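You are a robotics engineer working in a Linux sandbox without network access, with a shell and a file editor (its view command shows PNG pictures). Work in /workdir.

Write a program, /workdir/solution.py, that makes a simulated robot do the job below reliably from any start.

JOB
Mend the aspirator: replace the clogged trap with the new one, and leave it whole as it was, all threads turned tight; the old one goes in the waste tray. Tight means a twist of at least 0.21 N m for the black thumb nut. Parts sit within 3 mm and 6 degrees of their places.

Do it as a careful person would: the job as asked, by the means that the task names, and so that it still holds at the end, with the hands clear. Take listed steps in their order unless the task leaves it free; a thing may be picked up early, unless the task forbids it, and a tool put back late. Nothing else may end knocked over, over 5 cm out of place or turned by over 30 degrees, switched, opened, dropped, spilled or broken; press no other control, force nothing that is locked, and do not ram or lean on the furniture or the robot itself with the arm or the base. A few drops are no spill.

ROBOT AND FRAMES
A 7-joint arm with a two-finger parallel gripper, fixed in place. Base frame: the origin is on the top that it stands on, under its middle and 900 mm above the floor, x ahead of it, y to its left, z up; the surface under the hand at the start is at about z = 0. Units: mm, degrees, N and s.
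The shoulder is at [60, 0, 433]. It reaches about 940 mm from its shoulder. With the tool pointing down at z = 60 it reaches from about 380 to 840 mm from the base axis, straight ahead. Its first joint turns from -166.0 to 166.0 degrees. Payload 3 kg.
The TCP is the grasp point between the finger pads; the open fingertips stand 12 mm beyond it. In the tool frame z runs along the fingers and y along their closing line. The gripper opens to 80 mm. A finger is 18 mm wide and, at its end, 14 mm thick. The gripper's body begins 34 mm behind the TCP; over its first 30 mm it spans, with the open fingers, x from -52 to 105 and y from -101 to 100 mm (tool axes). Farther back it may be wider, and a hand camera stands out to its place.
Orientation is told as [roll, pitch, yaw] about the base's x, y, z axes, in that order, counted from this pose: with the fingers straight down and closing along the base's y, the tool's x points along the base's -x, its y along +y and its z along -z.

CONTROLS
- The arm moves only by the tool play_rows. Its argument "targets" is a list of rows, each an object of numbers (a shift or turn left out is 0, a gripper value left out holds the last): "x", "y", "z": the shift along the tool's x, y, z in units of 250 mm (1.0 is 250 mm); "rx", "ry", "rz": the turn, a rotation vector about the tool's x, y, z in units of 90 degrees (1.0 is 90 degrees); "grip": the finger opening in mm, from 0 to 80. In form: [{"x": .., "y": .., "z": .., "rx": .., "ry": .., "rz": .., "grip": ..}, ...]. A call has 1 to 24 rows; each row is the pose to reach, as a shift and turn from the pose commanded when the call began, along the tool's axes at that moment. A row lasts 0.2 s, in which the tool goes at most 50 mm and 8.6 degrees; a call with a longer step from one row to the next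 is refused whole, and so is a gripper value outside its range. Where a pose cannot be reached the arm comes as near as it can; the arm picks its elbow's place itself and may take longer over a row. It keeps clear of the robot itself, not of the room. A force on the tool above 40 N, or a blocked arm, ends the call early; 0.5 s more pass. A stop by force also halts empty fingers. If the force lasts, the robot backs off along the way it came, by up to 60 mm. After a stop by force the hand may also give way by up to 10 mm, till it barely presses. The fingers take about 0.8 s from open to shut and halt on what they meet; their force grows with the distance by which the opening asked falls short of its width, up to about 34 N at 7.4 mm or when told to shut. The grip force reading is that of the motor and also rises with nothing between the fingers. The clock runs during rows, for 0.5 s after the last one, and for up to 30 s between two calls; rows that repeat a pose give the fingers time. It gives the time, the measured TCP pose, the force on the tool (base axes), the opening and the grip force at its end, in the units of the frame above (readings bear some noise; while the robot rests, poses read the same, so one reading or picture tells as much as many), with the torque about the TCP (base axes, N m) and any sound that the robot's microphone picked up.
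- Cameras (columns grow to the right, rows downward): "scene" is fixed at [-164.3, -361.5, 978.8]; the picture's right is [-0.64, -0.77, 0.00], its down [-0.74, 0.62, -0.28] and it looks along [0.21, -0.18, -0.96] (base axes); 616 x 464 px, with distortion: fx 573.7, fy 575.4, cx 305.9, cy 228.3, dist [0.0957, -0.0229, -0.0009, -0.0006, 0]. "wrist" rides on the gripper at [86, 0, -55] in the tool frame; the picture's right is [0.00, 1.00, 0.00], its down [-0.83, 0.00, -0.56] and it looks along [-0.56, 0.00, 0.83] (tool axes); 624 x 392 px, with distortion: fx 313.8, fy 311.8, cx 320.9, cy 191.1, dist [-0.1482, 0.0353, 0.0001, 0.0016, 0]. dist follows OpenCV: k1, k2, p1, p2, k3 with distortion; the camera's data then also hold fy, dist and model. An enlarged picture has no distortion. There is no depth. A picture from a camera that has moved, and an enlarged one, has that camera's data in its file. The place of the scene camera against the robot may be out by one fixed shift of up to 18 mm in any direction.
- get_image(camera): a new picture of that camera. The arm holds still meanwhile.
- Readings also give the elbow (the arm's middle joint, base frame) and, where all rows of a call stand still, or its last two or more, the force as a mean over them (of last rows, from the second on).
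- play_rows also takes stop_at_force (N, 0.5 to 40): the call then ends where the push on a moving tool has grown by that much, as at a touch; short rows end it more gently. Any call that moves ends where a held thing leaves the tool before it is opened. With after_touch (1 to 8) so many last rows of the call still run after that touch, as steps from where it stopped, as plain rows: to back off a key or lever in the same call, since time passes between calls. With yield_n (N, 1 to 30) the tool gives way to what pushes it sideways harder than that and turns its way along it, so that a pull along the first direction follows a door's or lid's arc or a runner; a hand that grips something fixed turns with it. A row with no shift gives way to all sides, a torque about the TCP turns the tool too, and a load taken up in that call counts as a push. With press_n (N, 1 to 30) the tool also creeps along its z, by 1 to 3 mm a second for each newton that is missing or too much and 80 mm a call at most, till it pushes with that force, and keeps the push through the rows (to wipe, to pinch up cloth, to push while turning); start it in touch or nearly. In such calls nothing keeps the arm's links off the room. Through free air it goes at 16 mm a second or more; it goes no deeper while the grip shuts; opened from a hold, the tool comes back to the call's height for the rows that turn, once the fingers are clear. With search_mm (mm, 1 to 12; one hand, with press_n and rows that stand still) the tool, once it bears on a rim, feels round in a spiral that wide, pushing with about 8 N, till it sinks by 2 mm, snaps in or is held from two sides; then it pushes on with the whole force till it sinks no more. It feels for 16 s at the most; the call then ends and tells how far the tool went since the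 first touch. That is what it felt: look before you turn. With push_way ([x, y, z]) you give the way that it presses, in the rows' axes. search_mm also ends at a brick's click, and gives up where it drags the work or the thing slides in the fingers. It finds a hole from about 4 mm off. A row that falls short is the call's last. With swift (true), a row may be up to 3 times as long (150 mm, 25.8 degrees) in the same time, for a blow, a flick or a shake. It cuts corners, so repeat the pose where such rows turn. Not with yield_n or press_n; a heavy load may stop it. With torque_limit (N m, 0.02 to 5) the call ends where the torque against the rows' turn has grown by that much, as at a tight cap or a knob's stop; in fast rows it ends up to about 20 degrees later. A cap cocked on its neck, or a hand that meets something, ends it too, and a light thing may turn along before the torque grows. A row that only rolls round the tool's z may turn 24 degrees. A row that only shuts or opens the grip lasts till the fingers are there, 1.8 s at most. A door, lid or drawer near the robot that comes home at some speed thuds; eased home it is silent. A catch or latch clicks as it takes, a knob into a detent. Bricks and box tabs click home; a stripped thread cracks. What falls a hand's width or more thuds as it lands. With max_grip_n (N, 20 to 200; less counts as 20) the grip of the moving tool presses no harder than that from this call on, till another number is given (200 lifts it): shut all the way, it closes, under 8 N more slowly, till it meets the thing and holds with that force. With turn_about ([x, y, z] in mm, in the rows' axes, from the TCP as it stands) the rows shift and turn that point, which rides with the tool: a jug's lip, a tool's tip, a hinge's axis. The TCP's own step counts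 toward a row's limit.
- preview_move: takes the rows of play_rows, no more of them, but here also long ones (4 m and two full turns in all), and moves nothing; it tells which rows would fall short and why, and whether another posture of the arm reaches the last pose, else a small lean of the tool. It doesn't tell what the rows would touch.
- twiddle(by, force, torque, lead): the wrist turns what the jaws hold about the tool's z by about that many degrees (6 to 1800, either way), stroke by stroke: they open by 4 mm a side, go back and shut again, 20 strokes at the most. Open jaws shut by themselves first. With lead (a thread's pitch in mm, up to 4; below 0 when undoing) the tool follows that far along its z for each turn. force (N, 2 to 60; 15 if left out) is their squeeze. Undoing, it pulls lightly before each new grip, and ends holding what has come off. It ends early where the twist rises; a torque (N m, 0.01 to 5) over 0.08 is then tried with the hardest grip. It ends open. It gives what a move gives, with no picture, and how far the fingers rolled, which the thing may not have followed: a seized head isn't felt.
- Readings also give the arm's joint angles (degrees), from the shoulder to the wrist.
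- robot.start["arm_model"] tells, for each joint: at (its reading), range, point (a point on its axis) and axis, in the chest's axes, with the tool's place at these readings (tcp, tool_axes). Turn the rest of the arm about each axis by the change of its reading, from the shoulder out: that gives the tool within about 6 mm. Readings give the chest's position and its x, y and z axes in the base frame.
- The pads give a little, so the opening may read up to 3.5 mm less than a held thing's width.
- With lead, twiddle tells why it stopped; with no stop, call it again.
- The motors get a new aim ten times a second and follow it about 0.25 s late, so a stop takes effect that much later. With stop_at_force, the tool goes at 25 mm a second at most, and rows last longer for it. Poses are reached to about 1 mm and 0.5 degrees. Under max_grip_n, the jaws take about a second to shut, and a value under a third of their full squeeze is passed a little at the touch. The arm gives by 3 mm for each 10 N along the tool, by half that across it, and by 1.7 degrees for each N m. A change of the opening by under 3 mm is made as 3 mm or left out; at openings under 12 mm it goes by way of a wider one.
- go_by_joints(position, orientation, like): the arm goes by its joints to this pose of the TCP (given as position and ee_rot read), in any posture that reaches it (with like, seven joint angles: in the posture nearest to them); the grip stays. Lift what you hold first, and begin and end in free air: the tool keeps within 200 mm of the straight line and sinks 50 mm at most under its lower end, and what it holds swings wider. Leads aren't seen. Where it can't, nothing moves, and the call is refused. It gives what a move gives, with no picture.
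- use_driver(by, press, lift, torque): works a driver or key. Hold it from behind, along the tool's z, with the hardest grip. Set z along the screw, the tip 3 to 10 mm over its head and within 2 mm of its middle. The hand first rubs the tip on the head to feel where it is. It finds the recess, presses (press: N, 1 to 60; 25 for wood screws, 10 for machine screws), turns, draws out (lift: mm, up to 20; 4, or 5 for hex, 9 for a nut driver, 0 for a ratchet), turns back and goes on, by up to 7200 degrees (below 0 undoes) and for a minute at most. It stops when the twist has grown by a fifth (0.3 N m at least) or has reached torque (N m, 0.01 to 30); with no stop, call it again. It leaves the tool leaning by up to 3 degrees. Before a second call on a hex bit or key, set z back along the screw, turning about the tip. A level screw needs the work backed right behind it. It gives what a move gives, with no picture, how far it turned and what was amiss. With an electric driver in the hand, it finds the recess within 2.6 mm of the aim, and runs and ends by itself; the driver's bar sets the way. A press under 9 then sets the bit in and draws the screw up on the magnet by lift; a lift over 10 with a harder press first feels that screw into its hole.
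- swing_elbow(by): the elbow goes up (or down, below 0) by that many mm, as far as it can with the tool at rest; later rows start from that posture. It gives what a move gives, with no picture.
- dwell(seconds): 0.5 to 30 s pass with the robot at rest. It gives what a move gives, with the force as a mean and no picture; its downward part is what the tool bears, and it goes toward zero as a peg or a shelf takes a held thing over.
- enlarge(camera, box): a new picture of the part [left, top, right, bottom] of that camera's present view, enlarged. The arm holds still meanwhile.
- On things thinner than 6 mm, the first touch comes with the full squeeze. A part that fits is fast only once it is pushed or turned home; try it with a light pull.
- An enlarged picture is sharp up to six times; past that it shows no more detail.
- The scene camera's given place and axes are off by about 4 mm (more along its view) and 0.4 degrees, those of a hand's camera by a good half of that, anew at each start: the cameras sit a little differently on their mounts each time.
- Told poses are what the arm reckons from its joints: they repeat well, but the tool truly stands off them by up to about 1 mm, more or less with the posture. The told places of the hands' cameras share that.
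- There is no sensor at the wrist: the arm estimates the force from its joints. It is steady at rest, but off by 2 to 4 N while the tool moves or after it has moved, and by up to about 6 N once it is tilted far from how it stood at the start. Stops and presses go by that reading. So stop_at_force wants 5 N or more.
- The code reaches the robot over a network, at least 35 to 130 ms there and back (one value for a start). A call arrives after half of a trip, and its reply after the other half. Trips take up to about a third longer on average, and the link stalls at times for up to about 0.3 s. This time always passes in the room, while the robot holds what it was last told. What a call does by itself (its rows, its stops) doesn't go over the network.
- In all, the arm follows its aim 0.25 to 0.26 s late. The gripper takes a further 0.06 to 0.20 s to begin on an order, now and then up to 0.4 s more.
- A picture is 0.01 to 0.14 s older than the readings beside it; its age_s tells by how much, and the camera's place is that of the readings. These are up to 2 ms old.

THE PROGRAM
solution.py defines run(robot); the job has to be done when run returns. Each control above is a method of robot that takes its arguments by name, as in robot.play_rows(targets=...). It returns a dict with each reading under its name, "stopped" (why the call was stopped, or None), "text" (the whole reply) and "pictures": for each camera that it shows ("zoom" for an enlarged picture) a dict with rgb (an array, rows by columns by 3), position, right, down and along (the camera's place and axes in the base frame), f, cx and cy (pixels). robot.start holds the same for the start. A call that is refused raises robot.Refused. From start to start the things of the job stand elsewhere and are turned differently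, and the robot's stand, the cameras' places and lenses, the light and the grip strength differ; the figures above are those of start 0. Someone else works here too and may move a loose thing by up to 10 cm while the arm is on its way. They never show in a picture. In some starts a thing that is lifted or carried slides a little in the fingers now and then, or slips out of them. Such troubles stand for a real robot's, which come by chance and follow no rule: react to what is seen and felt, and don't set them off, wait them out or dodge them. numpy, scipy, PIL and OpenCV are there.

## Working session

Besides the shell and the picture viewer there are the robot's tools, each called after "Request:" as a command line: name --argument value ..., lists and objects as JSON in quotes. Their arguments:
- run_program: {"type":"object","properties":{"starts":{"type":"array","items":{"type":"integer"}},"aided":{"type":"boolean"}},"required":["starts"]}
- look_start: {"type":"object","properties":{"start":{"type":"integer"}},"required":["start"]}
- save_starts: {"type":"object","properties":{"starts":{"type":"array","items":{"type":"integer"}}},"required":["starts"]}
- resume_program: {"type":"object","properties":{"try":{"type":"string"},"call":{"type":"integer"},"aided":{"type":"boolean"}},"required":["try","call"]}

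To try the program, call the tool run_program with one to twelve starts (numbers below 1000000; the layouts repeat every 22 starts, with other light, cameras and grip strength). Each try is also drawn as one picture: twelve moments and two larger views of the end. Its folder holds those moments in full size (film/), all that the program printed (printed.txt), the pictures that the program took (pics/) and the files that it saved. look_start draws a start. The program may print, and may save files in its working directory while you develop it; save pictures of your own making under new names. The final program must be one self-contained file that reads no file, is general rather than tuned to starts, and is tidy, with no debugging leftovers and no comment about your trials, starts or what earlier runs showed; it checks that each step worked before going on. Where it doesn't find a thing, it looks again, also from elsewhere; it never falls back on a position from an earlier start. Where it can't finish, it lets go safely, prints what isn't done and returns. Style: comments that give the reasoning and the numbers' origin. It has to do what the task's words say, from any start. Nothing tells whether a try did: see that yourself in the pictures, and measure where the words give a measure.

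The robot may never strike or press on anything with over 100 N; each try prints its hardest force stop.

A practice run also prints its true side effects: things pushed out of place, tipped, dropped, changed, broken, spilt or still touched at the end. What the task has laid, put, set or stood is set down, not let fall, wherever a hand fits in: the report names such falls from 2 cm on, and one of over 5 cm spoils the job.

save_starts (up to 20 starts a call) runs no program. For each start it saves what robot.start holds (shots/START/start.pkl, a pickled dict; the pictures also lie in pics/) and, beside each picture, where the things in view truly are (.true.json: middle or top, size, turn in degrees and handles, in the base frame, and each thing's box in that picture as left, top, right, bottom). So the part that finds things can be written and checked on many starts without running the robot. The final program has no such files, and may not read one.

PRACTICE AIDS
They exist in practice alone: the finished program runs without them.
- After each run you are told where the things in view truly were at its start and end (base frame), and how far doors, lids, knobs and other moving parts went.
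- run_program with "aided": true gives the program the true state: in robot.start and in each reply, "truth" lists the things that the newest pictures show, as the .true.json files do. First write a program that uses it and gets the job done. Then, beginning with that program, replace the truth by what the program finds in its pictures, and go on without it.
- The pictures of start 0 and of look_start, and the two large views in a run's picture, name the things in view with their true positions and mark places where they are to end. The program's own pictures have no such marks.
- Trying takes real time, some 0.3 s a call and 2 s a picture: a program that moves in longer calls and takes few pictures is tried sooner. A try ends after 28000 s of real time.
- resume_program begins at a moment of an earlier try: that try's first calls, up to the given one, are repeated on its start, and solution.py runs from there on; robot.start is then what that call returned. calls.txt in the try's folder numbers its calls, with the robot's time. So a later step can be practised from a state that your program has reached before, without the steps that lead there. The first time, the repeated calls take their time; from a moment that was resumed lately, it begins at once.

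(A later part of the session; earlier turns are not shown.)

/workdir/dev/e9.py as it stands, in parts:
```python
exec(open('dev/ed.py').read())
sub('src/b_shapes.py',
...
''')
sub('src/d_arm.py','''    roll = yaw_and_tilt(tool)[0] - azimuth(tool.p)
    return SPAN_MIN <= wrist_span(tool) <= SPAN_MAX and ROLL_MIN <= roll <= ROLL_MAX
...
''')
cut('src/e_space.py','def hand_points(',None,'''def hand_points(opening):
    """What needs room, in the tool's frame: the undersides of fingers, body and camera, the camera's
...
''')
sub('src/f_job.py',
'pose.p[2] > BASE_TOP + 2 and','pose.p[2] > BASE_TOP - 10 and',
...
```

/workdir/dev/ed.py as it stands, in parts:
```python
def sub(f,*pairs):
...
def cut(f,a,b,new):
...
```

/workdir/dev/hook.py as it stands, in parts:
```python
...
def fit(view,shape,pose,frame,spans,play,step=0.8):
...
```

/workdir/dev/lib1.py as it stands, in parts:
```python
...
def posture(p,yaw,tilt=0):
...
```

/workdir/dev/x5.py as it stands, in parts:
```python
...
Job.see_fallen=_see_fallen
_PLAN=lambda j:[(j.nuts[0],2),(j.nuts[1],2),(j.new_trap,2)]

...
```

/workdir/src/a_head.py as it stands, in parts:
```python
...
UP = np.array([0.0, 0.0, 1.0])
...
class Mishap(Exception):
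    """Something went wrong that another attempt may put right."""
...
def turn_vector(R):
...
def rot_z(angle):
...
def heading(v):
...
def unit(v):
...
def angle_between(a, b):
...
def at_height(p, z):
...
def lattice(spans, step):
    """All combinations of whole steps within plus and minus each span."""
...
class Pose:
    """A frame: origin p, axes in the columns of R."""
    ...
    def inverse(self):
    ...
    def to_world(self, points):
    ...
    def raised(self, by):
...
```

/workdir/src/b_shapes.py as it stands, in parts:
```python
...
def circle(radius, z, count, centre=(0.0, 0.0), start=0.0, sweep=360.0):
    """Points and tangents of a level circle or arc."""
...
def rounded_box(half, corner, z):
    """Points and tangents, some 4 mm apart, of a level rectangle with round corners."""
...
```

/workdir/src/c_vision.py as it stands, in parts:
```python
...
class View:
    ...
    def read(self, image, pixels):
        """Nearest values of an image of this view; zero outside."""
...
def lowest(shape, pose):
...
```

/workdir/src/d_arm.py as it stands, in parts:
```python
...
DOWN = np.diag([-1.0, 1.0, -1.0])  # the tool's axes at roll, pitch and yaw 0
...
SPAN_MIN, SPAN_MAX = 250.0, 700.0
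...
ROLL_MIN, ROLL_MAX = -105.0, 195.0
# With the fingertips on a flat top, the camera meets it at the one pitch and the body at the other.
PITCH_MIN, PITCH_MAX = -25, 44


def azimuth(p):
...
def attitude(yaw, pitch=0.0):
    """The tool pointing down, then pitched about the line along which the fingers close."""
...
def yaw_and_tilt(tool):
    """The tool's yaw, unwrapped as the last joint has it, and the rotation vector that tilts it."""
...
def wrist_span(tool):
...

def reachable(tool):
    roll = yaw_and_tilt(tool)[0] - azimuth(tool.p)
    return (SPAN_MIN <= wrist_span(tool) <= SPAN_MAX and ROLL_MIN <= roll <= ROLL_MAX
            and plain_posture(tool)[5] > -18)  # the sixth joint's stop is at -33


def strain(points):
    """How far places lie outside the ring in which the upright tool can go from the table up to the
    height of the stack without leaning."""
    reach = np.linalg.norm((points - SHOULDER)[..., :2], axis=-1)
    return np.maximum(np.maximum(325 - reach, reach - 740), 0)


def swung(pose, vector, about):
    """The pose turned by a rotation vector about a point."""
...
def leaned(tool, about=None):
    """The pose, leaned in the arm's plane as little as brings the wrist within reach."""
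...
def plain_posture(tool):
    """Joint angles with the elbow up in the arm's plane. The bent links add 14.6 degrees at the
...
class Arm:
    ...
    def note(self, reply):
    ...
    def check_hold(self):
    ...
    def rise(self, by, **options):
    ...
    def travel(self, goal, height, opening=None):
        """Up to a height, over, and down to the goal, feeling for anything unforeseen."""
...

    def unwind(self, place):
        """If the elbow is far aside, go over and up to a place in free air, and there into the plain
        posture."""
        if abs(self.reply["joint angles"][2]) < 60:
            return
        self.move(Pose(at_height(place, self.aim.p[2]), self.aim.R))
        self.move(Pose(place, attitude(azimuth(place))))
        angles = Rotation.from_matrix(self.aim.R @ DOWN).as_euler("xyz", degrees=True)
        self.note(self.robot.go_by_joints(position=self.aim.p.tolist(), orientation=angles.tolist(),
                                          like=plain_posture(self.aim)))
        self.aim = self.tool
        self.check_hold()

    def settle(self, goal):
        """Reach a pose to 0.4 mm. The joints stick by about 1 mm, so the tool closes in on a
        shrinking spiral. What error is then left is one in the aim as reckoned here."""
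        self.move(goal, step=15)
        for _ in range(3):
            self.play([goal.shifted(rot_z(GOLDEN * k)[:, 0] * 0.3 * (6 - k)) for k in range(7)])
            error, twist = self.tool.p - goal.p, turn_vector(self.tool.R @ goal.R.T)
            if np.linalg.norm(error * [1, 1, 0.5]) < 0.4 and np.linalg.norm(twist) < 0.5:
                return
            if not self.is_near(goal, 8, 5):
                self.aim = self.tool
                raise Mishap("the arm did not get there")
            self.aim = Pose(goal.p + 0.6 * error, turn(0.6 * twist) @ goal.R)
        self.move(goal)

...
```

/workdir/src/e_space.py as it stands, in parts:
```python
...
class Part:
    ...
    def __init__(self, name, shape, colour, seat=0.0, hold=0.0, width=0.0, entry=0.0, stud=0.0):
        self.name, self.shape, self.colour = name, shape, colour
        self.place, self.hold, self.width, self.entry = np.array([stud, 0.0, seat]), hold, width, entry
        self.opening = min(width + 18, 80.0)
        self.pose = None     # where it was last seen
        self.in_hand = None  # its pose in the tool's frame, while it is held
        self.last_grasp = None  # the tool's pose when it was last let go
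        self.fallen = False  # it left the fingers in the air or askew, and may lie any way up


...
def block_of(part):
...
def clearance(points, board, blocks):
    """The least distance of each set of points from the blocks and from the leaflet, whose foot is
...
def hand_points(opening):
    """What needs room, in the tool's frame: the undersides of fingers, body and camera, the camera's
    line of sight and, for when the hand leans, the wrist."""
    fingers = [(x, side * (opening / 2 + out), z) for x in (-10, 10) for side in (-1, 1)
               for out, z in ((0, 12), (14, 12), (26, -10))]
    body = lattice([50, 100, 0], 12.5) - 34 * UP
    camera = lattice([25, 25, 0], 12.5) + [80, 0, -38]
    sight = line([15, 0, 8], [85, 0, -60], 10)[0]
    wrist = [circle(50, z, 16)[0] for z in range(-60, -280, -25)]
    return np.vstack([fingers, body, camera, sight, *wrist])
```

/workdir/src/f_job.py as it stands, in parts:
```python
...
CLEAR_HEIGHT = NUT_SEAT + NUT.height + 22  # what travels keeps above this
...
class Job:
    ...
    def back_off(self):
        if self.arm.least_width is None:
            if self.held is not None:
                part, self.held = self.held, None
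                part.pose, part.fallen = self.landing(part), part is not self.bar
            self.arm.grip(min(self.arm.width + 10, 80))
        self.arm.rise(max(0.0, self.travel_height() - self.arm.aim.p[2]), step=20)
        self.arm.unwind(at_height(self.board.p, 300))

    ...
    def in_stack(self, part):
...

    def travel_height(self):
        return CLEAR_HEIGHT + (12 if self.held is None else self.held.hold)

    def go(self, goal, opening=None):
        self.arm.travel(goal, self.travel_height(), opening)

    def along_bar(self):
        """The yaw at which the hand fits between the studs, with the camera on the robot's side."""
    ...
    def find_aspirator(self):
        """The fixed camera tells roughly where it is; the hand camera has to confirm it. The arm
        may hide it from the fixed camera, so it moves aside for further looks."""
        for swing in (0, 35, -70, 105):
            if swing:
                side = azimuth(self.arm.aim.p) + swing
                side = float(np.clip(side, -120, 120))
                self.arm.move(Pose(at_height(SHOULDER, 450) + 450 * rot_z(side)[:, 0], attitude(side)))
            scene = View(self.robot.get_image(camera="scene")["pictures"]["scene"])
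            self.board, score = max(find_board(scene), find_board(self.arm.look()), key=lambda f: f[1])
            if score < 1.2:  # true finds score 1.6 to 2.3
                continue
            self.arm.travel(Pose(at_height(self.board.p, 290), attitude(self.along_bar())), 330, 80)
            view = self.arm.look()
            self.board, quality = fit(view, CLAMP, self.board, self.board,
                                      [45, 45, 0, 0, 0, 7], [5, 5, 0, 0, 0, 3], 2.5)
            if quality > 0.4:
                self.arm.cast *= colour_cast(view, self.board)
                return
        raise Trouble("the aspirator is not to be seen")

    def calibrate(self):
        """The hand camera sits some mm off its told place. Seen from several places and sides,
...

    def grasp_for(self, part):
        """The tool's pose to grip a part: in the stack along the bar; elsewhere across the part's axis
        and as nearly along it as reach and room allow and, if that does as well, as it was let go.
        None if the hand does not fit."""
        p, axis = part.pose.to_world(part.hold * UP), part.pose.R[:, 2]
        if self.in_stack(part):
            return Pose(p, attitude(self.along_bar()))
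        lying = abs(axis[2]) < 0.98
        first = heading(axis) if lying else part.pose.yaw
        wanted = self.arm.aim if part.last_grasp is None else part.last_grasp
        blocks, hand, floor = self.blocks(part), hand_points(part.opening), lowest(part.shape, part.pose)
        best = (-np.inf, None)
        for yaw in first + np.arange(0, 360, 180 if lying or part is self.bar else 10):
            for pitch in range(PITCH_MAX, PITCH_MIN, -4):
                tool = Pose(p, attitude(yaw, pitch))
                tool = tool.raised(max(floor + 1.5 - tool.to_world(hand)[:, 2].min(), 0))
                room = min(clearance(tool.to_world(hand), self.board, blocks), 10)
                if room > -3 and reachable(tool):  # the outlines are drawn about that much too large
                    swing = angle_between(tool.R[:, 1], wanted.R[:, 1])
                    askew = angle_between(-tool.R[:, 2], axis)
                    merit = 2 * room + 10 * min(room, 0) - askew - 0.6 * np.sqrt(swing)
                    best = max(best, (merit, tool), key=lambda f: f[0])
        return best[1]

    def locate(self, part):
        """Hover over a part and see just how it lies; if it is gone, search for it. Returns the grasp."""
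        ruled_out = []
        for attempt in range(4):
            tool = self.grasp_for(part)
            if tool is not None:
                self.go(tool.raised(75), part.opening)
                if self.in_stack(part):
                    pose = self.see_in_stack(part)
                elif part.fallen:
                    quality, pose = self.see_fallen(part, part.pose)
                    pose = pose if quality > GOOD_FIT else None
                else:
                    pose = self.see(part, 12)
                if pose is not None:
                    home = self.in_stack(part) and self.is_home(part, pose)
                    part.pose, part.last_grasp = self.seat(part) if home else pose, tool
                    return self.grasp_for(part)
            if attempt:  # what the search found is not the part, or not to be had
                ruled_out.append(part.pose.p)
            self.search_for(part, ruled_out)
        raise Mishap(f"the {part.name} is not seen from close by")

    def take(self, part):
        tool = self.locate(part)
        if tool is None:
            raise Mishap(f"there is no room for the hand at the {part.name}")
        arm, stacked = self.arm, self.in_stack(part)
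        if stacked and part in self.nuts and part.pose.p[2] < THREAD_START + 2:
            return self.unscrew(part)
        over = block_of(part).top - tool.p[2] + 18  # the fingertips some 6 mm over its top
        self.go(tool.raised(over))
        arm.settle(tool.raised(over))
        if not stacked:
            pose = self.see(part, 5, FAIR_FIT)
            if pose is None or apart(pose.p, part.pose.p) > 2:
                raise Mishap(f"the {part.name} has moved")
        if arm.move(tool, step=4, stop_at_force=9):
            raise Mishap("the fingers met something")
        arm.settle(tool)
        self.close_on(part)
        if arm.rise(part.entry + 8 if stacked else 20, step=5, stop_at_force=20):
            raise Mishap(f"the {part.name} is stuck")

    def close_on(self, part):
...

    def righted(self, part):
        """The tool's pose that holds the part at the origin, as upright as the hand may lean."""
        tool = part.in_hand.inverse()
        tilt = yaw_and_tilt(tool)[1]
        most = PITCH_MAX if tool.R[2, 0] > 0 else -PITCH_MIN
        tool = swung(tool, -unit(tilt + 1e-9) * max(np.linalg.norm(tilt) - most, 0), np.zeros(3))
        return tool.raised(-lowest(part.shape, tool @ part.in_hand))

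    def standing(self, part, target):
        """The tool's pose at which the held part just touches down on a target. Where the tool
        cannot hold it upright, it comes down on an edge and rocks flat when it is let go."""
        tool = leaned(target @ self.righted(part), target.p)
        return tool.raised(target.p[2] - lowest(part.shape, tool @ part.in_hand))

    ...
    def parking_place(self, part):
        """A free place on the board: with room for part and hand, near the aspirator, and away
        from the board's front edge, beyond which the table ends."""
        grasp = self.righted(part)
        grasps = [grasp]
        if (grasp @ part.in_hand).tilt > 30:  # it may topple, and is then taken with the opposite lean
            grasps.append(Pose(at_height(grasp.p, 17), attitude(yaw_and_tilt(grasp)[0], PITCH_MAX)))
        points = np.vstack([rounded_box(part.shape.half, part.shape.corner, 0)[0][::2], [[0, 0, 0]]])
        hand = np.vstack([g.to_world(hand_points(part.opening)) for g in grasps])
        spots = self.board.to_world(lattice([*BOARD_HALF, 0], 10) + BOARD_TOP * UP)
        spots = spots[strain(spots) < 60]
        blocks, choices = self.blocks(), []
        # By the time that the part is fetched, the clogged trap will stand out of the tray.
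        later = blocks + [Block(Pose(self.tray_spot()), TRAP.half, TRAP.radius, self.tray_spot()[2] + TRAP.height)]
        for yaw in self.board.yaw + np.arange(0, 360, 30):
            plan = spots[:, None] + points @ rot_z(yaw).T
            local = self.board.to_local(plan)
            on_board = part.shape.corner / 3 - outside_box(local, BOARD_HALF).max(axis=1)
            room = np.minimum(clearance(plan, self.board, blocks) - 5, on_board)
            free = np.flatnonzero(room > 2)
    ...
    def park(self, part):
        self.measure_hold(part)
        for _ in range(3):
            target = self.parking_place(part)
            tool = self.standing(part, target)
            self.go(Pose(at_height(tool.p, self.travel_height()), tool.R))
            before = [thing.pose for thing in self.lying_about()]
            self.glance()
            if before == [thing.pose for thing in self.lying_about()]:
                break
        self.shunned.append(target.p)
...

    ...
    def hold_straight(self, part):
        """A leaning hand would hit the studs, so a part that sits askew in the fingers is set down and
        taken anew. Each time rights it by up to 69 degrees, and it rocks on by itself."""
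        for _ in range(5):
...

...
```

```bash
cd /workdir && cat > dev/e10.py <<'E'
exec(open('dev/ed.py').read())
sub('src/d_arm.py',
'''# With the fingertips on a flat top, the camera meets it at the one pitch and the body at the other.
PITCH_MIN, PITCH_MAX = -25, 44
''','''PITCH_MAX = 44  # here the gripper's body comes as low as the fingertips
''')
cut('src/d_arm.py','def reachable(tool):','def strain(','''def reachable(tool):
    """A lean out of the arm's plane calls for wider margins, since it is not modelled."""
    yaw, tilt = yaw_and_tilt(tool)
    margin = 1.5 * abs(tilt @ rot_z(azimuth(tool.p))[:, 0])
    return (SPAN_MIN + 2 * margin <= wrist_span(tool) <= SPAN_MAX
            and ROLL_MIN + margin <= yaw - azimuth(tool.p) <= ROLL_MAX - margin
            and plain_posture(tool)[5] > -18)  # the sixth joint's stop is at -33


''')
cut('src/d_arm.py','    def unwind(self, place):','    def settle(','''    def unwind(self, place):
        """If the elbow is far aside, go up by the joints, and on to a place in the plain posture."""
        if abs(self.reply["joint angles"][2]) < 50:
            return
        above = leaned(Pose(at_height(self.tool.p, place[2]), attitude(azimuth(self.tool.p))))
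        for goal in (above, Pose(place, attitude(azimuth(place)))):
            angles = Rotation.from_matrix(goal.R @ DOWN).as_euler("xyz", degrees=True)
            self.note(self.robot.go_by_joints(position=goal.p.tolist(), orientation=angles.tolist(),
                                              like=plain_posture(goal)))
            self.aim = self.tool
            self.check_hold()

''')
sub('src/e_space.py','body = lattice([50, 100, 0], 12.5)','body = lattice([52, 104, 0], 13)','circle(50, z, 16)','circle(54, z, 20)',
'''        self.fallen = False''','''        self.failed_grasps = []
        self.fallen = False''')
cut('src/f_job.py','    def grasp_for(self, part):','    def locate(self, part):','''    def grasp_for(self, part):
        """The tool's pose to grip a part: in the stack along the bar; elsewhere across the part's axis
        and as nearly along it as reach and room allow and, if that does as well, as it was let go.
        None if the hand does not fit."""
        p, axis = part.pose.to_world(part.hold * UP), part.pose.R[:, 2]
        if self.in_stack(part):
            return Pose(p, attitude(self.along_bar()))
        lying = abs(axis[2]) < 0.98
        first = heading(axis) if lying else part.pose.yaw
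        wanted = self.arm.aim if part.last_grasp is None else part.last_grasp
        blocks, hand, floor = self.blocks(part), hand_points(part.opening), lowest(part.shape, part.pose)
        best = (-np.inf, None)
        for yaw in first + np.arange(0, 360, 180 if lying or part is self.bar else 10):
            for pitch in range(-PITCH_MAX, PITCH_MAX + 1, 4):
                R = attitude(yaw, pitch)
                tool = Pose(at_height(p, max(p[2], floor + 1.5 + sag(R))), R)
                if tool.p[2] > max(p[2] + 3, floor + 17) or not reachable(tool):  # the pads would miss it
                    continue
                room = min(clearance(tool.to_world(hand), self.board, blocks), 10)
                failed = sum(np.linalg.norm(turn_vector(R.T @ bad.R)) < 25 for bad in part.failed_grasps)
                merit = (2 * room + 50 * min(room - 1, 0) - 100 * failed - angle_between(-R[:, 2], axis)
                         - 0.6 * np.sqrt(angle_between(R[:, 1], wanted.R[:, 1])))
                if room > -4 and merit > best[0]:  # a last resort: the fingers feel their way down
                    best = (merit, tool)
        return best[1]

''')
cut('src/f_job.py','    def righted(self, part):','    def standing(self','''    def righted(self, part):
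        """The tool's pose that holds the part on a flat top at the origin, as upright as the hand can
        lean without touching that top."""
        upright = part.in_hand.inverse()
        tilt = yaw_and_tilt(upright)[1]
        for most in range(PITCH_MAX, -1, -2):
            tool = swung(upright, -unit(tilt + 1e-9) * max(np.linalg.norm(tilt) - most, 0), np.zeros(3))
            tool = tool.raised(-lowest(part.shape, tool @ part.in_hand))
            if tool.p[2] - sag(tool.R) > 0.5 or most < 10:
                return tool

''')
sub('src/f_job.py','''    def travel_height(self):
        return CLEAR_HEIGHT + (12 if self.held is None else self.held.hold)

    def go(self, goal, opening=None):
        self.arm.travel(goal, self.travel_height(), opening)
''','''    def travel_height(self, *goals):
        hand = max(sag(pose.R) for pose in (self.arm.aim, *goals))
        return CLEAR_HEIGHT + (hand if self.held is None else max(hand, self.held.hold))

    def go(self, goal, opening=None):
        self.arm.travel(goal, self.travel_height(goal), opening)
''','self.go(Pose(at_height(tool.p, self.travel_height()), tool.R))','self.go(Pose(at_height(tool.p, self.travel_height(tool)), tool.R))',
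'''        if (grasp @ part.in_hand).tilt > 30:  # it may topple, and is then taken with the opposite lean
            grasps.append(Pose(at_height(grasp.p, 17), attitude(yaw_and_tilt(grasp)[0], PITCH_MAX)))
        points = np.vstack([rounded_box(part.shape.half, part.shape.corner, 0)[0][::2], [[0, 0, 0]]])
''','''        points = np.vstack([rounded_box(part.shape.half, part.shape.corner, 0)[0][::2], [[0, 0, 0]]])
        if (grasp @ part.in_hand).tilt > 30:  # it may topple and roll, and is then taken with the opposite lean
            grasps.append(Pose(at_height(grasp.p, 17), attitude(yaw_and_tilt(grasp)[0], PITCH_MAX)))
            points = np.vstack([points, circle(45, 0, 16)[0]])
''',
'Each time rights it by up to 69 degrees','Each time rights it by some 75 degrees',
'''        over = block_of(part).top - tool.p[2] + 18  # the fingertips some 6 mm over its top
        self.go(tool.raised(over))
''','''        over = block_of(part).top - tool.p[2] + 18  # the fingertips some 6 mm over its top
        part.failed_grasps.append(tool)
        self.go(tool.raised(over))
''',
'''                raise Mishap(f"the {part.name} has moved")
''','''                part.failed_grasps.pop()
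                raise Mishap(f"the {part.name} has moved")
''',
'''        self.close_on(part)
        if arm.rise(part''','''        self.close_on(part)
        part.failed_grasps.clear()
        if arm.rise(part''',
'''is not to be seen")

    def glance''','''is not to be seen within reach")

    def glance''',
'self.arm.unwind(at_height(self.board.p, 300))','self.arm.unwind(at_height(self.board.p, 330))')
open('src/e_space.py','a').write('''

def sag(R):
    """How far the hand, turned so, reaches under the TCP."""
    return float(-(hand_points(40) @ R[2]).min())
''')
sub('dev/x5.py',"[(j.nuts[0],2),(j.nuts[1],2),(j.new_trap,2)]","[(j.nuts[0],1),(j.nuts[1],1),(j.bar,0),(j.dome,2),(j.baffle,2),(j.old_trap,1),(j.bar,2),(j.new_trap,1)]")
E
python3 dev/e10.py && dev/build.sh dev/hook.py dev/x5.py
```

```text
1635 solution.py
```

Request:
run_program --starts '[1,5,6,10,11,12]' --aided true

```text
start 1: the program ran to its end; ended at 1618 s after 882 calls; force stops 0; side effects: suction dome on the floor; suction trap old was dropped, not set down; picture: runs/028_start1/film.png
truly, at the start (base frame, mm): new trap middle [691.0, 254.0, 40.0], turned 174.0 degrees; blue baffle middle [488.0, 255.0, 107.0], turned -144.0 degrees; clear dome middle [488.0, 255.0, 117.0], turned -144.0 degrees; clamp bar middle [488.0, 255.0, 136.0], turned -144.0 degrees; black thumb nut middle [531.0, 287.0, 149.0], turned -144.0 degrees; black thumb nut middle [444.0, 224.0, 149.0], turned -144.0 degrees; suction waste top [334.0, 83.0, 12.0], turned -144.0 degrees
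truly, at the end (base frame, mm): new trap middle [636.0, 290.0, 40.0], turned 151.0 degrees; blue baffle middle [627.0, 455.0, 24.0], turned 107.0 degrees; clamp bar middle [372.0, 219.0, 46.0], turned -163.0 degrees; black thumb nut middle [577.0, 406.0, 16.0], turned -115.0 degrees; black thumb nut middle [302.0, 222.0, 16.0], turned -175.0 degrees; clogged trap middle [578.0, 366.0, 30.0], turned -48.0 degrees; suction waste top [334.0, 83.0, 12.0], turned -144.0 degrees; aspirator middle [492.0, 249.0, 81.0], turned -144.0 degrees; aspirator board middle [488.0, 255.0, 4.0], turned -144.0 degrees; leaflet middle [618.0, -15.0, 133.0], turned -152.0 degrees; waste tray middle [334.0, 83.0, 22.0], turned -144.0 degrees; rumpled scrub top middle [1005.0, 361.0, 44.0], its own corners (two of the hem, then the upper outer ends) [[934.0, 299.0, 3.0], [1003.0, 382.0, 2.0], [1016.0, 209.0, 12.0], [914.0, 369.0, 1.0]], the middle of its top edge [1114.0, 399.0, 5.0], 12% lying open
DROP thumb nut ([-91.0, -20.0, 62.0], 0)
  OK 82 s ([-150.0, -69.0, 36.0], 0)
DROP thumb nut ([-107.0, -32.0, 16.0], 0) ([-160.0, -69.0, 16.0], 0)
get: the thumb nut has moved
  OK 132 s ([-160.0, -69.0, 16.0], 0) ([-239.0, 12.0, 36.0], 0)
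DROP dome ([377.0, -504.0, -871.0], 90) ([390.0, -512.0, -871.0], 90)
  FAILED get the dome is not to be seen within reach
DROP baffle ([84.0, -25.0, 70.0], 0)
  OK 89 s ([-230.0, 60.0, 43.0], 0)
DROP baffle ([-132.0, -5.0, 24.0], 0)
  OK 41 s ([-131.0, -6.0, 44.0], 0) ([-132.0, -5.0, 44.0], 0)
DROP clogged trap ([-138.0, -36.0, 30.0], 90)
get: there is no room for the hand at the clogged trap
  FAILED get the clogged trap is not to be seen within reach
DROP clamp bar ([116.0, -37.0, 46.0], 30)
get: the clamp bar is not seen from close by
get: the clamp bar has moved
get: the fingers met something
get: the clamp bar has moved
get: the jaws read 1 mm on the clamp bar
get: the clamp bar is not seen from close by
  FAILED get it went wrong eight times
DROP new trap ([144.0, 43.0, 40.0], 0)
  OK 32 s ([143.0, 42.0, 59.0], 0)
park: something is in the way
sim 1617.6 real 2794 cpu 460

start 5: the program ran to its end; ended at 2503 s after 1571 calls; force stops 0; side effects: suction baffle on the floor; suction yoke on the floor; suction trap old was dropped, not set down; picture: runs/028_start5/film.png
truly, at the start (base frame, mm): new trap middle [276.0, 714.0, 40.0], turned -54.0 degrees; blue baffle middle [157.0, 507.0, 107.0], turned -98.0 degrees; clear dome middle [157.0, 507.0, 117.0], turned -98.0 degrees; clamp bar middle [157.0, 507.0, 136.0], turned -98.0 degrees; black thumb nut middle [165.0, 560.0, 149.0], turned -98.0 degrees; black thumb nut middle [150.0, 453.0, 149.0], turned -98.0 degrees; suction waste top [176.0, 277.0, 12.0], turned -98.0 degrees; aspirator middle [165.0, 506.0, 81.0], turned -98.0 degrees; aspirator board middle [157.0, 507.0, 4.0], turned -98.0 degrees; waste tray middle [176.0, 277.0, 22.0], turned -98.0 degrees
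truly, at the end (base frame, mm): new trap middle [177.0, 645.0, 40.0], turned 153.0 degrees; clear dome middle [118.0, 436.0, 68.0], turned 110.0 degrees; black thumb nut middle [58.0, 361.0, 16.0], turned -99.0 degrees; black thumb nut middle [120.0, 674.0, 16.0], turned -132.0 degrees; clogged trap middle [285.0, 411.0, 29.0], turned -143.0 degrees; suction waste top [176.0, 277.0, 12.0], turned -98.0 degrees; aspirator middle [165.0, 506.0, 81.0], turned -98.0 degrees; aspirator board middle [157.0, 507.0, 4.0], turned -98.0 degrees; leaflet middle [468.0, 404.0, 133.0], turned -91.0 degrees; waste tray middle [176.0, 277.0, 22.0], turned -98.0 degrees; rumpled scrub top middle [438.0, 954.0, 44.0], its own corners (two of the hem, then the upper outer ends) [[434.0, 860.0, 3.0], [421.0, 967.0, 2.0], [555.0, 857.0, 12.0], [370.0, 894.0, 1.0]], the middle of its top edge [485.0, 1059.0, 5.0], 12% lying open
DROP thumb nut ([-117.0, 4.0, 16.0], 0)
  OK 87 s ([-131.0, 2.0, 37.0], 0)
DROP thumb nut ([-280.0, -76.0, 16.0], 0) ([159.0, -79.0, 16.0], 0)
  OK 97 s ([-130.0, 2.0, 36.0], 0) ([159.0, -79.0, 16.0], 0)
park: it slipped out of the fingers
  FAILED park the clamp bar is not to be seen within reach
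DROP dome ([-88.0, 3.0, 68.0], 0)
  OK 129 s ([-219.0, 2.0, 42.0], 0)
DROP dome ([85.0, -16.0, 68.0], 0)
get: there is no room for the hand at the dome
  FAILED get it went wrong eight times
DROP baffle ([-711.0, -607.0, -881.0], 132) ([-712.0, -603.0, -881.0], 132)
  FAILED get the baffle is not to be seen within reach
DROP clogged trap ([78.0, 140.0, 29.0], 92)
get: the clogged trap is not seen from close by
  FAILED get it went wrong eight times
  FAILED get the clamp bar is not to be seen within reach
DROP new trap ([213.0, -81.0, 30.0], 90)
get: the fingers met something
  OK 131 s ([-151.0, 24.0, 60.0], 0)
sim 2502.6 real 4203 cpu 776

start 6: the program ran to its end; ended at 1293 s after 750 calls; force stops 0; side effects: suction trap on the floor; suction trap old was dropped, not set down; picture: runs/028_start6/film.png
truly, at the start (base frame, mm): new trap middle [261.0, -333.0, 40.0], turned -102.0 degrees; blue baffle middle [160.0, -492.0, 107.0], turned -80.0 degrees; clear dome middle [160.0, -492.0, 117.0], turned -80.0 degrees; clamp bar middle [161.0, -492.0, 136.0], turned -80.0 degrees; black thumb nut middle [151.0, -439.0, 149.0], turned -80.0 degrees; black thumb nut middle [170.0, -545.0, 149.0], turned -80.0 degrees; suction waste top [250.0, -704.0, 12.0], turned -80.0 degrees; aspirator middle [168.0, -491.0, 81.0], turned -80.0 degrees; aspirator board middle [161.0, -492.0, 4.0], turned -80.0 degrees
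truly, at the end (base frame, mm): new trap middle [-587.0, -762.0, -878.0], turned -64.0 degrees; blue baffle middle [136.0, -633.0, 27.0], turned 175.0 degrees; clear dome middle [181.0, -654.0, 39.0], turned 107.0 degrees; clamp bar middle [103.0, -374.0, 43.0], turned -81.0 degrees; black thumb nut middle [149.0, -566.0, 62.0], turned -69.0 degrees; black thumb nut middle [110.0, -664.0, 16.0], turned 27.0 degrees; clogged trap middle [137.0, -623.0, 54.0], turned -9.0 degrees; suction waste top [251.0, -707.0, 12.0], turned -78.0 degrees; waste tray middle [251.0, -707.0, 22.0], turned -78.0 degrees; aspirator middle [168.0, -491.0, 81.0], turned -80.0 degrees; aspirator board middle [161.0, -492.0, 4.0], turned -80.0 degrees; leaflet middle [487.0, -458.0, 133.0], turned -72.0 degrees
DROP thumb nut ([72.0, -26.0, 62.0], 0)
  FAILED get the thumb nut is not to be seen within reach
DROP thumb nut ([168.0, -28.0, 16.0], 0) ([72.0, -26.0, 62.0], 0)
  OK 31 s ([167.0, -29.0, 35.0], 0) ([72.0, -26.0, 62.0], 0)
DROP dome ([164.0, -14.0, 39.0], 120)
  FAILED get the dome is not to be seen within reach
DROP baffle ([-75.0, -49.0, 70.0], 0)
  OK 81 s ([229.0, -71.0, 44.0], 0)
DROP baffle ([140.0, -53.0, 26.0], 161)
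  FAILED get the baffle is not to be seen within reach
DROP clogged trap ([125.0, -46.0, 54.0], 73)
  FAILED get the clogged trap is not to be seen within reach
DROP clamp bar ([-115.0, -37.0, 46.0], 30)
get: the clamp bar has moved
get: there is no room for the hand at the clamp bar
get: the clamp bar has moved
get: there is no room for the hand at the clamp bar
  FAILED get the clamp bar is not to be seen within reach
DROP new trap ([134.0, -784.0, -878.0], 90)
  FAILED get the new trap is not to be seen within reach
sim 1293.4 real 2243 cpu 354

start 10: the program ran to its end; ended at 258 s after 162 calls; force stops 0; side effects: suction base was pushed out of place; picture: runs/028_start10/film.png
truly, at the start (base frame, mm): new trap middle [168.0, -306.0, 40.0], turned -172.0 degrees; blue baffle middle [114.0, -499.0, 107.0], turned -86.0 degrees; clear dome middle [114.0, -499.0, 117.0], turned -86.0 degrees; clamp bar middle [114.0, -499.0, 136.0], turned -86.0 degrees; black thumb nut middle [110.0, -445.0, 149.0], turned -86.0 degrees; black thumb nut middle [118.0, -553.0, 149.0], turned -86.0 degrees; suction waste top [179.0, -720.0, 12.0], turned -86.0 degrees; leaflet middle [436.0, -491.0, 133.0], turned -92.0 degrees; aspirator middle [121.0, -498.0, 81.0], turned -86.0 degrees; aspirator board middle [114.0, -499.0, 4.0], turned -86.0 degrees
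truly, at the end (base frame, mm): new trap middle [168.0, -306.0, 40.0], turned -172.0 degrees; blue baffle middle [31.0, -623.0, 114.0], turned -93.0 degrees; clear dome middle [29.0, -623.0, 125.0], turned -93.0 degrees; clamp bar middle [26.0, -622.0, 143.0], turned -96.0 degrees; black thumb nut middle [124.0, -607.0, 16.0], turned -61.0 degrees; black thumb nut middle [18.0, -676.0, 156.0], turned -95.0 degrees; suction waste top [181.0, -720.0, 12.0], turned -86.0 degrees; aspirator board middle [114.0, -499.0, 4.0], turned -86.0 degrees; aspirator middle [44.0, -625.0, 91.0], turned -96.0 degrees; leaflet middle [436.0, -491.0, 133.0], turned -92.0 degrees; rumpled scrub top middle [298.0, -3.0, 44.0], its own corners (two of the hem, then the upper outer ends) [[313.0, -97.0, 3.0], [278.0, 6.0, 2.0], [432.0, -75.0, 12.0], [243.0, -76.0, 1.0]], the middle of its top edge [323.0, 109.0, 5.0], 12% lying open
DROP thumb nut ([108.0, 3.0, 16.0], 0)
get: the thumb nut is stuck
get: it slipped out of the fingers
get: something is in the way
  FAILED get it went wrong eight times
  FAILED get the thumb nut is not to be seen within reach
sim 257.7 real 566 cpu 45

start 11: the program ran to its end; ended at 2340 s after 1401 calls; force stops 0; side effects: suction trap old was dropped, not set down; picture: runs/028_start11/film.png
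truly, at the start (base frame, mm): new trap middle [260.0, -719.0, 40.0], turned -85.0 degrees; blue baffle middle [197.0, -470.0, 107.0], turned 122.0 degrees; clear dome middle [197.0, -470.0, 117.0], turned 122.0 degrees; clamp bar middle [197.0, -470.0, 136.0], turned 122.0 degrees; black thumb nut middle [226.0, -516.0, 149.0], turned 122.0 degrees; black thumb nut middle [168.0, -425.0, 149.0], turned 122.0 degrees; suction waste top [35.0, -307.0, 12.0], turned 122.0 degrees
truly, at the end (base frame, mm): new trap middle [148.0, -336.0, 30.0], turned -148.0 degrees; blue baffle middle [168.0, -422.0, 141.0], turned 130.0 degrees; clear dome middle [228.0, -508.0, 130.0], turned -170.0 degrees; clamp bar middle [408.0, -538.0, 11.0], turned 111.0 degrees; black thumb nut middle [289.0, -693.0, 22.0], turned 163.0 degrees; black thumb nut middle [347.0, -570.0, 16.0], turned 161.0 degrees; clogged trap middle [59.0, -369.0, 37.0], turned -63.0 degrees; suction waste top [35.0, -307.0, 12.0], turned 122.0 degrees; waste tray middle [35.0, -307.0, 22.0], turned 122.0 degrees; aspirator middle [191.0, -475.0, 81.0], turned 122.0 degrees; aspirator board middle [197.0, -470.0, 4.0], turned 122.0 degrees; leaflet middle [-28.0, -671.0, 133.0], turned 114.0 degrees
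DROP thumb nut ([-237.0, 40.0, 22.0], 90)
  FAILED get the thumb nut is not to be seen within reach
DROP thumb nut ([-237.0, 40.0, 22.0], 90) ([128.0, -24.0, 16.0], 0)
  OK 40 s ([-237.0, 40.0, 22.0], 90) ([128.0, -24.0, 36.0], 0)
DROP dome ([-73.0, 3.0, 139.0], 29)
  FAILED get the dome is not to be seen within reach
DROP baffle ([134.0, 11.0, 24.0], 0)
  OK 39 s ([134.0, 11.0, 44.0], 0)
DROP baffle ([57.0, -3.0, 141.0], 12)
  FAILED get the baffle is not to be seen within reach
DROP clogged trap ([160.0, 62.0, 37.0], 72)
  FAILED get the clogged trap is not to be seen within reach
DROP clamp bar ([-118.0, -160.0, 9.0], 172)
  OK 240 s ([-221.0, -31.0, 33.0], 180)
DROP clamp bar ([-169.0, -143.0, 11.0], 16)
get: the fingers met something
  FAILED get it went wrong eight times
DROP new trap ([140.0, -31.0, 30.0], 90)
get: the new trap is not seen from close by
  FAILED get it went wrong eight times
sim 2340.2 real 3728 cpu 603

start 12: the program crashed; ended at 704 s after 578 calls; force stops 0; side effects: none; picture: runs/028_start12/film.png
truly, at the start (base frame, mm): new trap middle [716.0, 221.0, 40.0], turned -159.0 degrees; blue baffle middle [447.0, 190.0, 107.0], turned -148.0 degrees; clear dome middle [447.0, 190.0, 117.0], turned -148.0 degrees; clamp bar middle [447.0, 190.0, 136.0], turned -148.0 degrees; black thumb nut middle [493.0, 219.0, 149.0], turned -148.0 degrees; black thumb nut middle [401.0, 162.0, 149.0], turned -148.0 degrees; suction waste top [282.0, 29.0, 12.0], turned -148.0 degrees; aspirator middle [451.0, 184.0, 81.0], turned -148.0 degrees; aspirator board middle [447.0, 190.0, 4.0], turned -148.0 degrees; waste tray middle [282.0, 29.0, 22.0], turned -148.0 degrees; leaflet middle [566.0, -78.0, 133.0], turned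 -137.0 degrees
truly, at the end (base frame, mm): new trap middle [716.0, 222.0, 40.0], turned -159.0 degrees; blue baffle middle [370.0, 140.0, 70.0], turned -147.0 degrees; clear dome middle [320.0, 203.0, 39.0], turned -102.0 degrees; clamp bar middle [573.0, 328.0, 13.0], turned -148.0 degrees; black thumb nut middle [232.0, 90.0, 21.0], turned -121.0 degrees; black thumb nut middle [175.0, 138.0, 16.0], turned 9.0 degrees; clogged trap middle [447.0, 190.0, 86.0], turned -148.0 degrees; suction waste top [282.0, 29.0, 12.0], turned -148.0 degrees; waste tray middle [282.0, 29.0, 22.0], turned -148.0 degrees; aspirator middle [451.0, 184.0, 81.0], turned -148.0 degrees; aspirator board middle [447.0, 190.0, 4.0], turned -148.0 degrees; leaflet middle [566.0, -78.0, 133.0], turned -137.0 degrees
DROP thumb nut ([199.0, -30.0, 22.0], 90)
get: the thumb nut is not seen from close by
  FAILED get the thumb nut is not to be seen within reach
DROP thumb nut ([235.0, -29.0, 21.0], 50) ([258.0, -100.0, 16.0], 180)
  FAILED get the thumb nut is not to be seen within reach
DROP dome ([101.0, -78.0, 39.0], 114)
  FAILED get the dome is not to be seen within reach
DROP baffle ([92.0, 2.0, 70.0], 2)
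sim 703.5 real 1338 cpu 102
Traceback (most recent call last):
  File "solution.py", line 1571, in run
    try: _run(robot)
         ~~~~^^^^^^^
  File "solution.py", line 1611, in _run
    try: _drop(j,part)
         ~~~~~^^^^^^^^
  File "solution.py", line 1601, in _drop
    T=_truth(j,part); print('DROP',part.name,*T); _t('DROP',part.name,T); j.back_off()
                                                                          ~~~~~~~~~~^^
  File "solution.py", line 885, in back_off
    self.arm.rise(max(0.0, self.travel_height() - self.arm.aim.p[2]), step=20)
    ~~~~~~~~~~~~~^^^^^^^^^^^^^^^^^^^^^^^^^^^^^^^^^^^^^^^^^^^^^^^^^^^^^^^^^^^^^
  File "solution.py", line 659, in rise
    return self.move(self.aim.raised(by), **options)
           ~~~~~~~~~^^^^^^^^^^^^^^^^^^^^^^^^^^^^^^^^
  File "solution.py", line 656, in move
    return self.play(poses, opening, **options)
           ~~~~~~~~~^^^^^^^^^^^^^^^^^^^^^^^^^^^
  File "solution.py", line 641, in play
    if self.send(rows, batch[-1], **options):
       ~~~~~~~~~^^^^^^^^^^^^^^^^^^^^^^^^^^^^
  File "solution.py", line 615, in send
    self.note(self.robot.play_rows(targets=rows, **options))
              ~~~~~~~~~~~~~~~~~~~~^^^^^^^^^^^^^^^^^^^^^^^^^
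Refused: row 1 steps farther than a row can; nothing moved
```

```bash
cd /workdir && ls && ls dev && wc -l src/*.py && cat dev/build.sh && ls runs 2>/dev/null | tail -30
```

```text
__pycache__
dev
pics
runs
shots
solution.py
src
start0
build.sh
cal4.pkl
col.pkl
col.py
col2.py
dims.py
e1.py
e10.py
e2.py
e3.py
e4.py
e5.py
e6.py
e7.py
e8.py
e9.py
ed.py
g1.py
g2.py
g3.py
gap.py
geo.py
h1.py
h2.py
h3.py
h4.py
h5.py
h6.py
hook.py
lay.py
lay2.py
lib0.py
lib1.py
logtile.py
m0.png
m1.png
m2.png
m3.png
mont.py
nutstat.py
p1.py
p2.py
p3.py
p4.py
q1.py
q2.py
q3.py
qs.py
raw.py
show.py
src_014
src_015
src_016
src_017
src_024
src_025
sumup.py
t.png
t1.png
tile.py
tr.py
tw.py
vis.py
x1.py
x2.py
x3.py
x4.py
x5.py
  117 src/a_head.py
  128 src/b_shapes.py
  254 src/c_vision.py
  241 src/d_arm.py
   77 src/e_space.py
  723 src/f_job.py
 1540 total
#!/bin/bash
# build.sh [hook files...]
cd /workdir; cat src/[a-z]_*.py "$@" > solution.py; python3 -m py_compile solution.py && wc -l solution.py
025_start67
025_start68
025_start69
025_start70
025_start71
025_start72
025_start73
025_start74
025_start75
025_start76
025_start77
025_start78
026_start1
026_start10
026_start11
026_start15
026_start3
026_start6
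027_start1
027_start10
027_start11
027_start15
027_start3
027_start6
028_start1
028_start10
028_start11
028_start12
028_start5
028_start6
```

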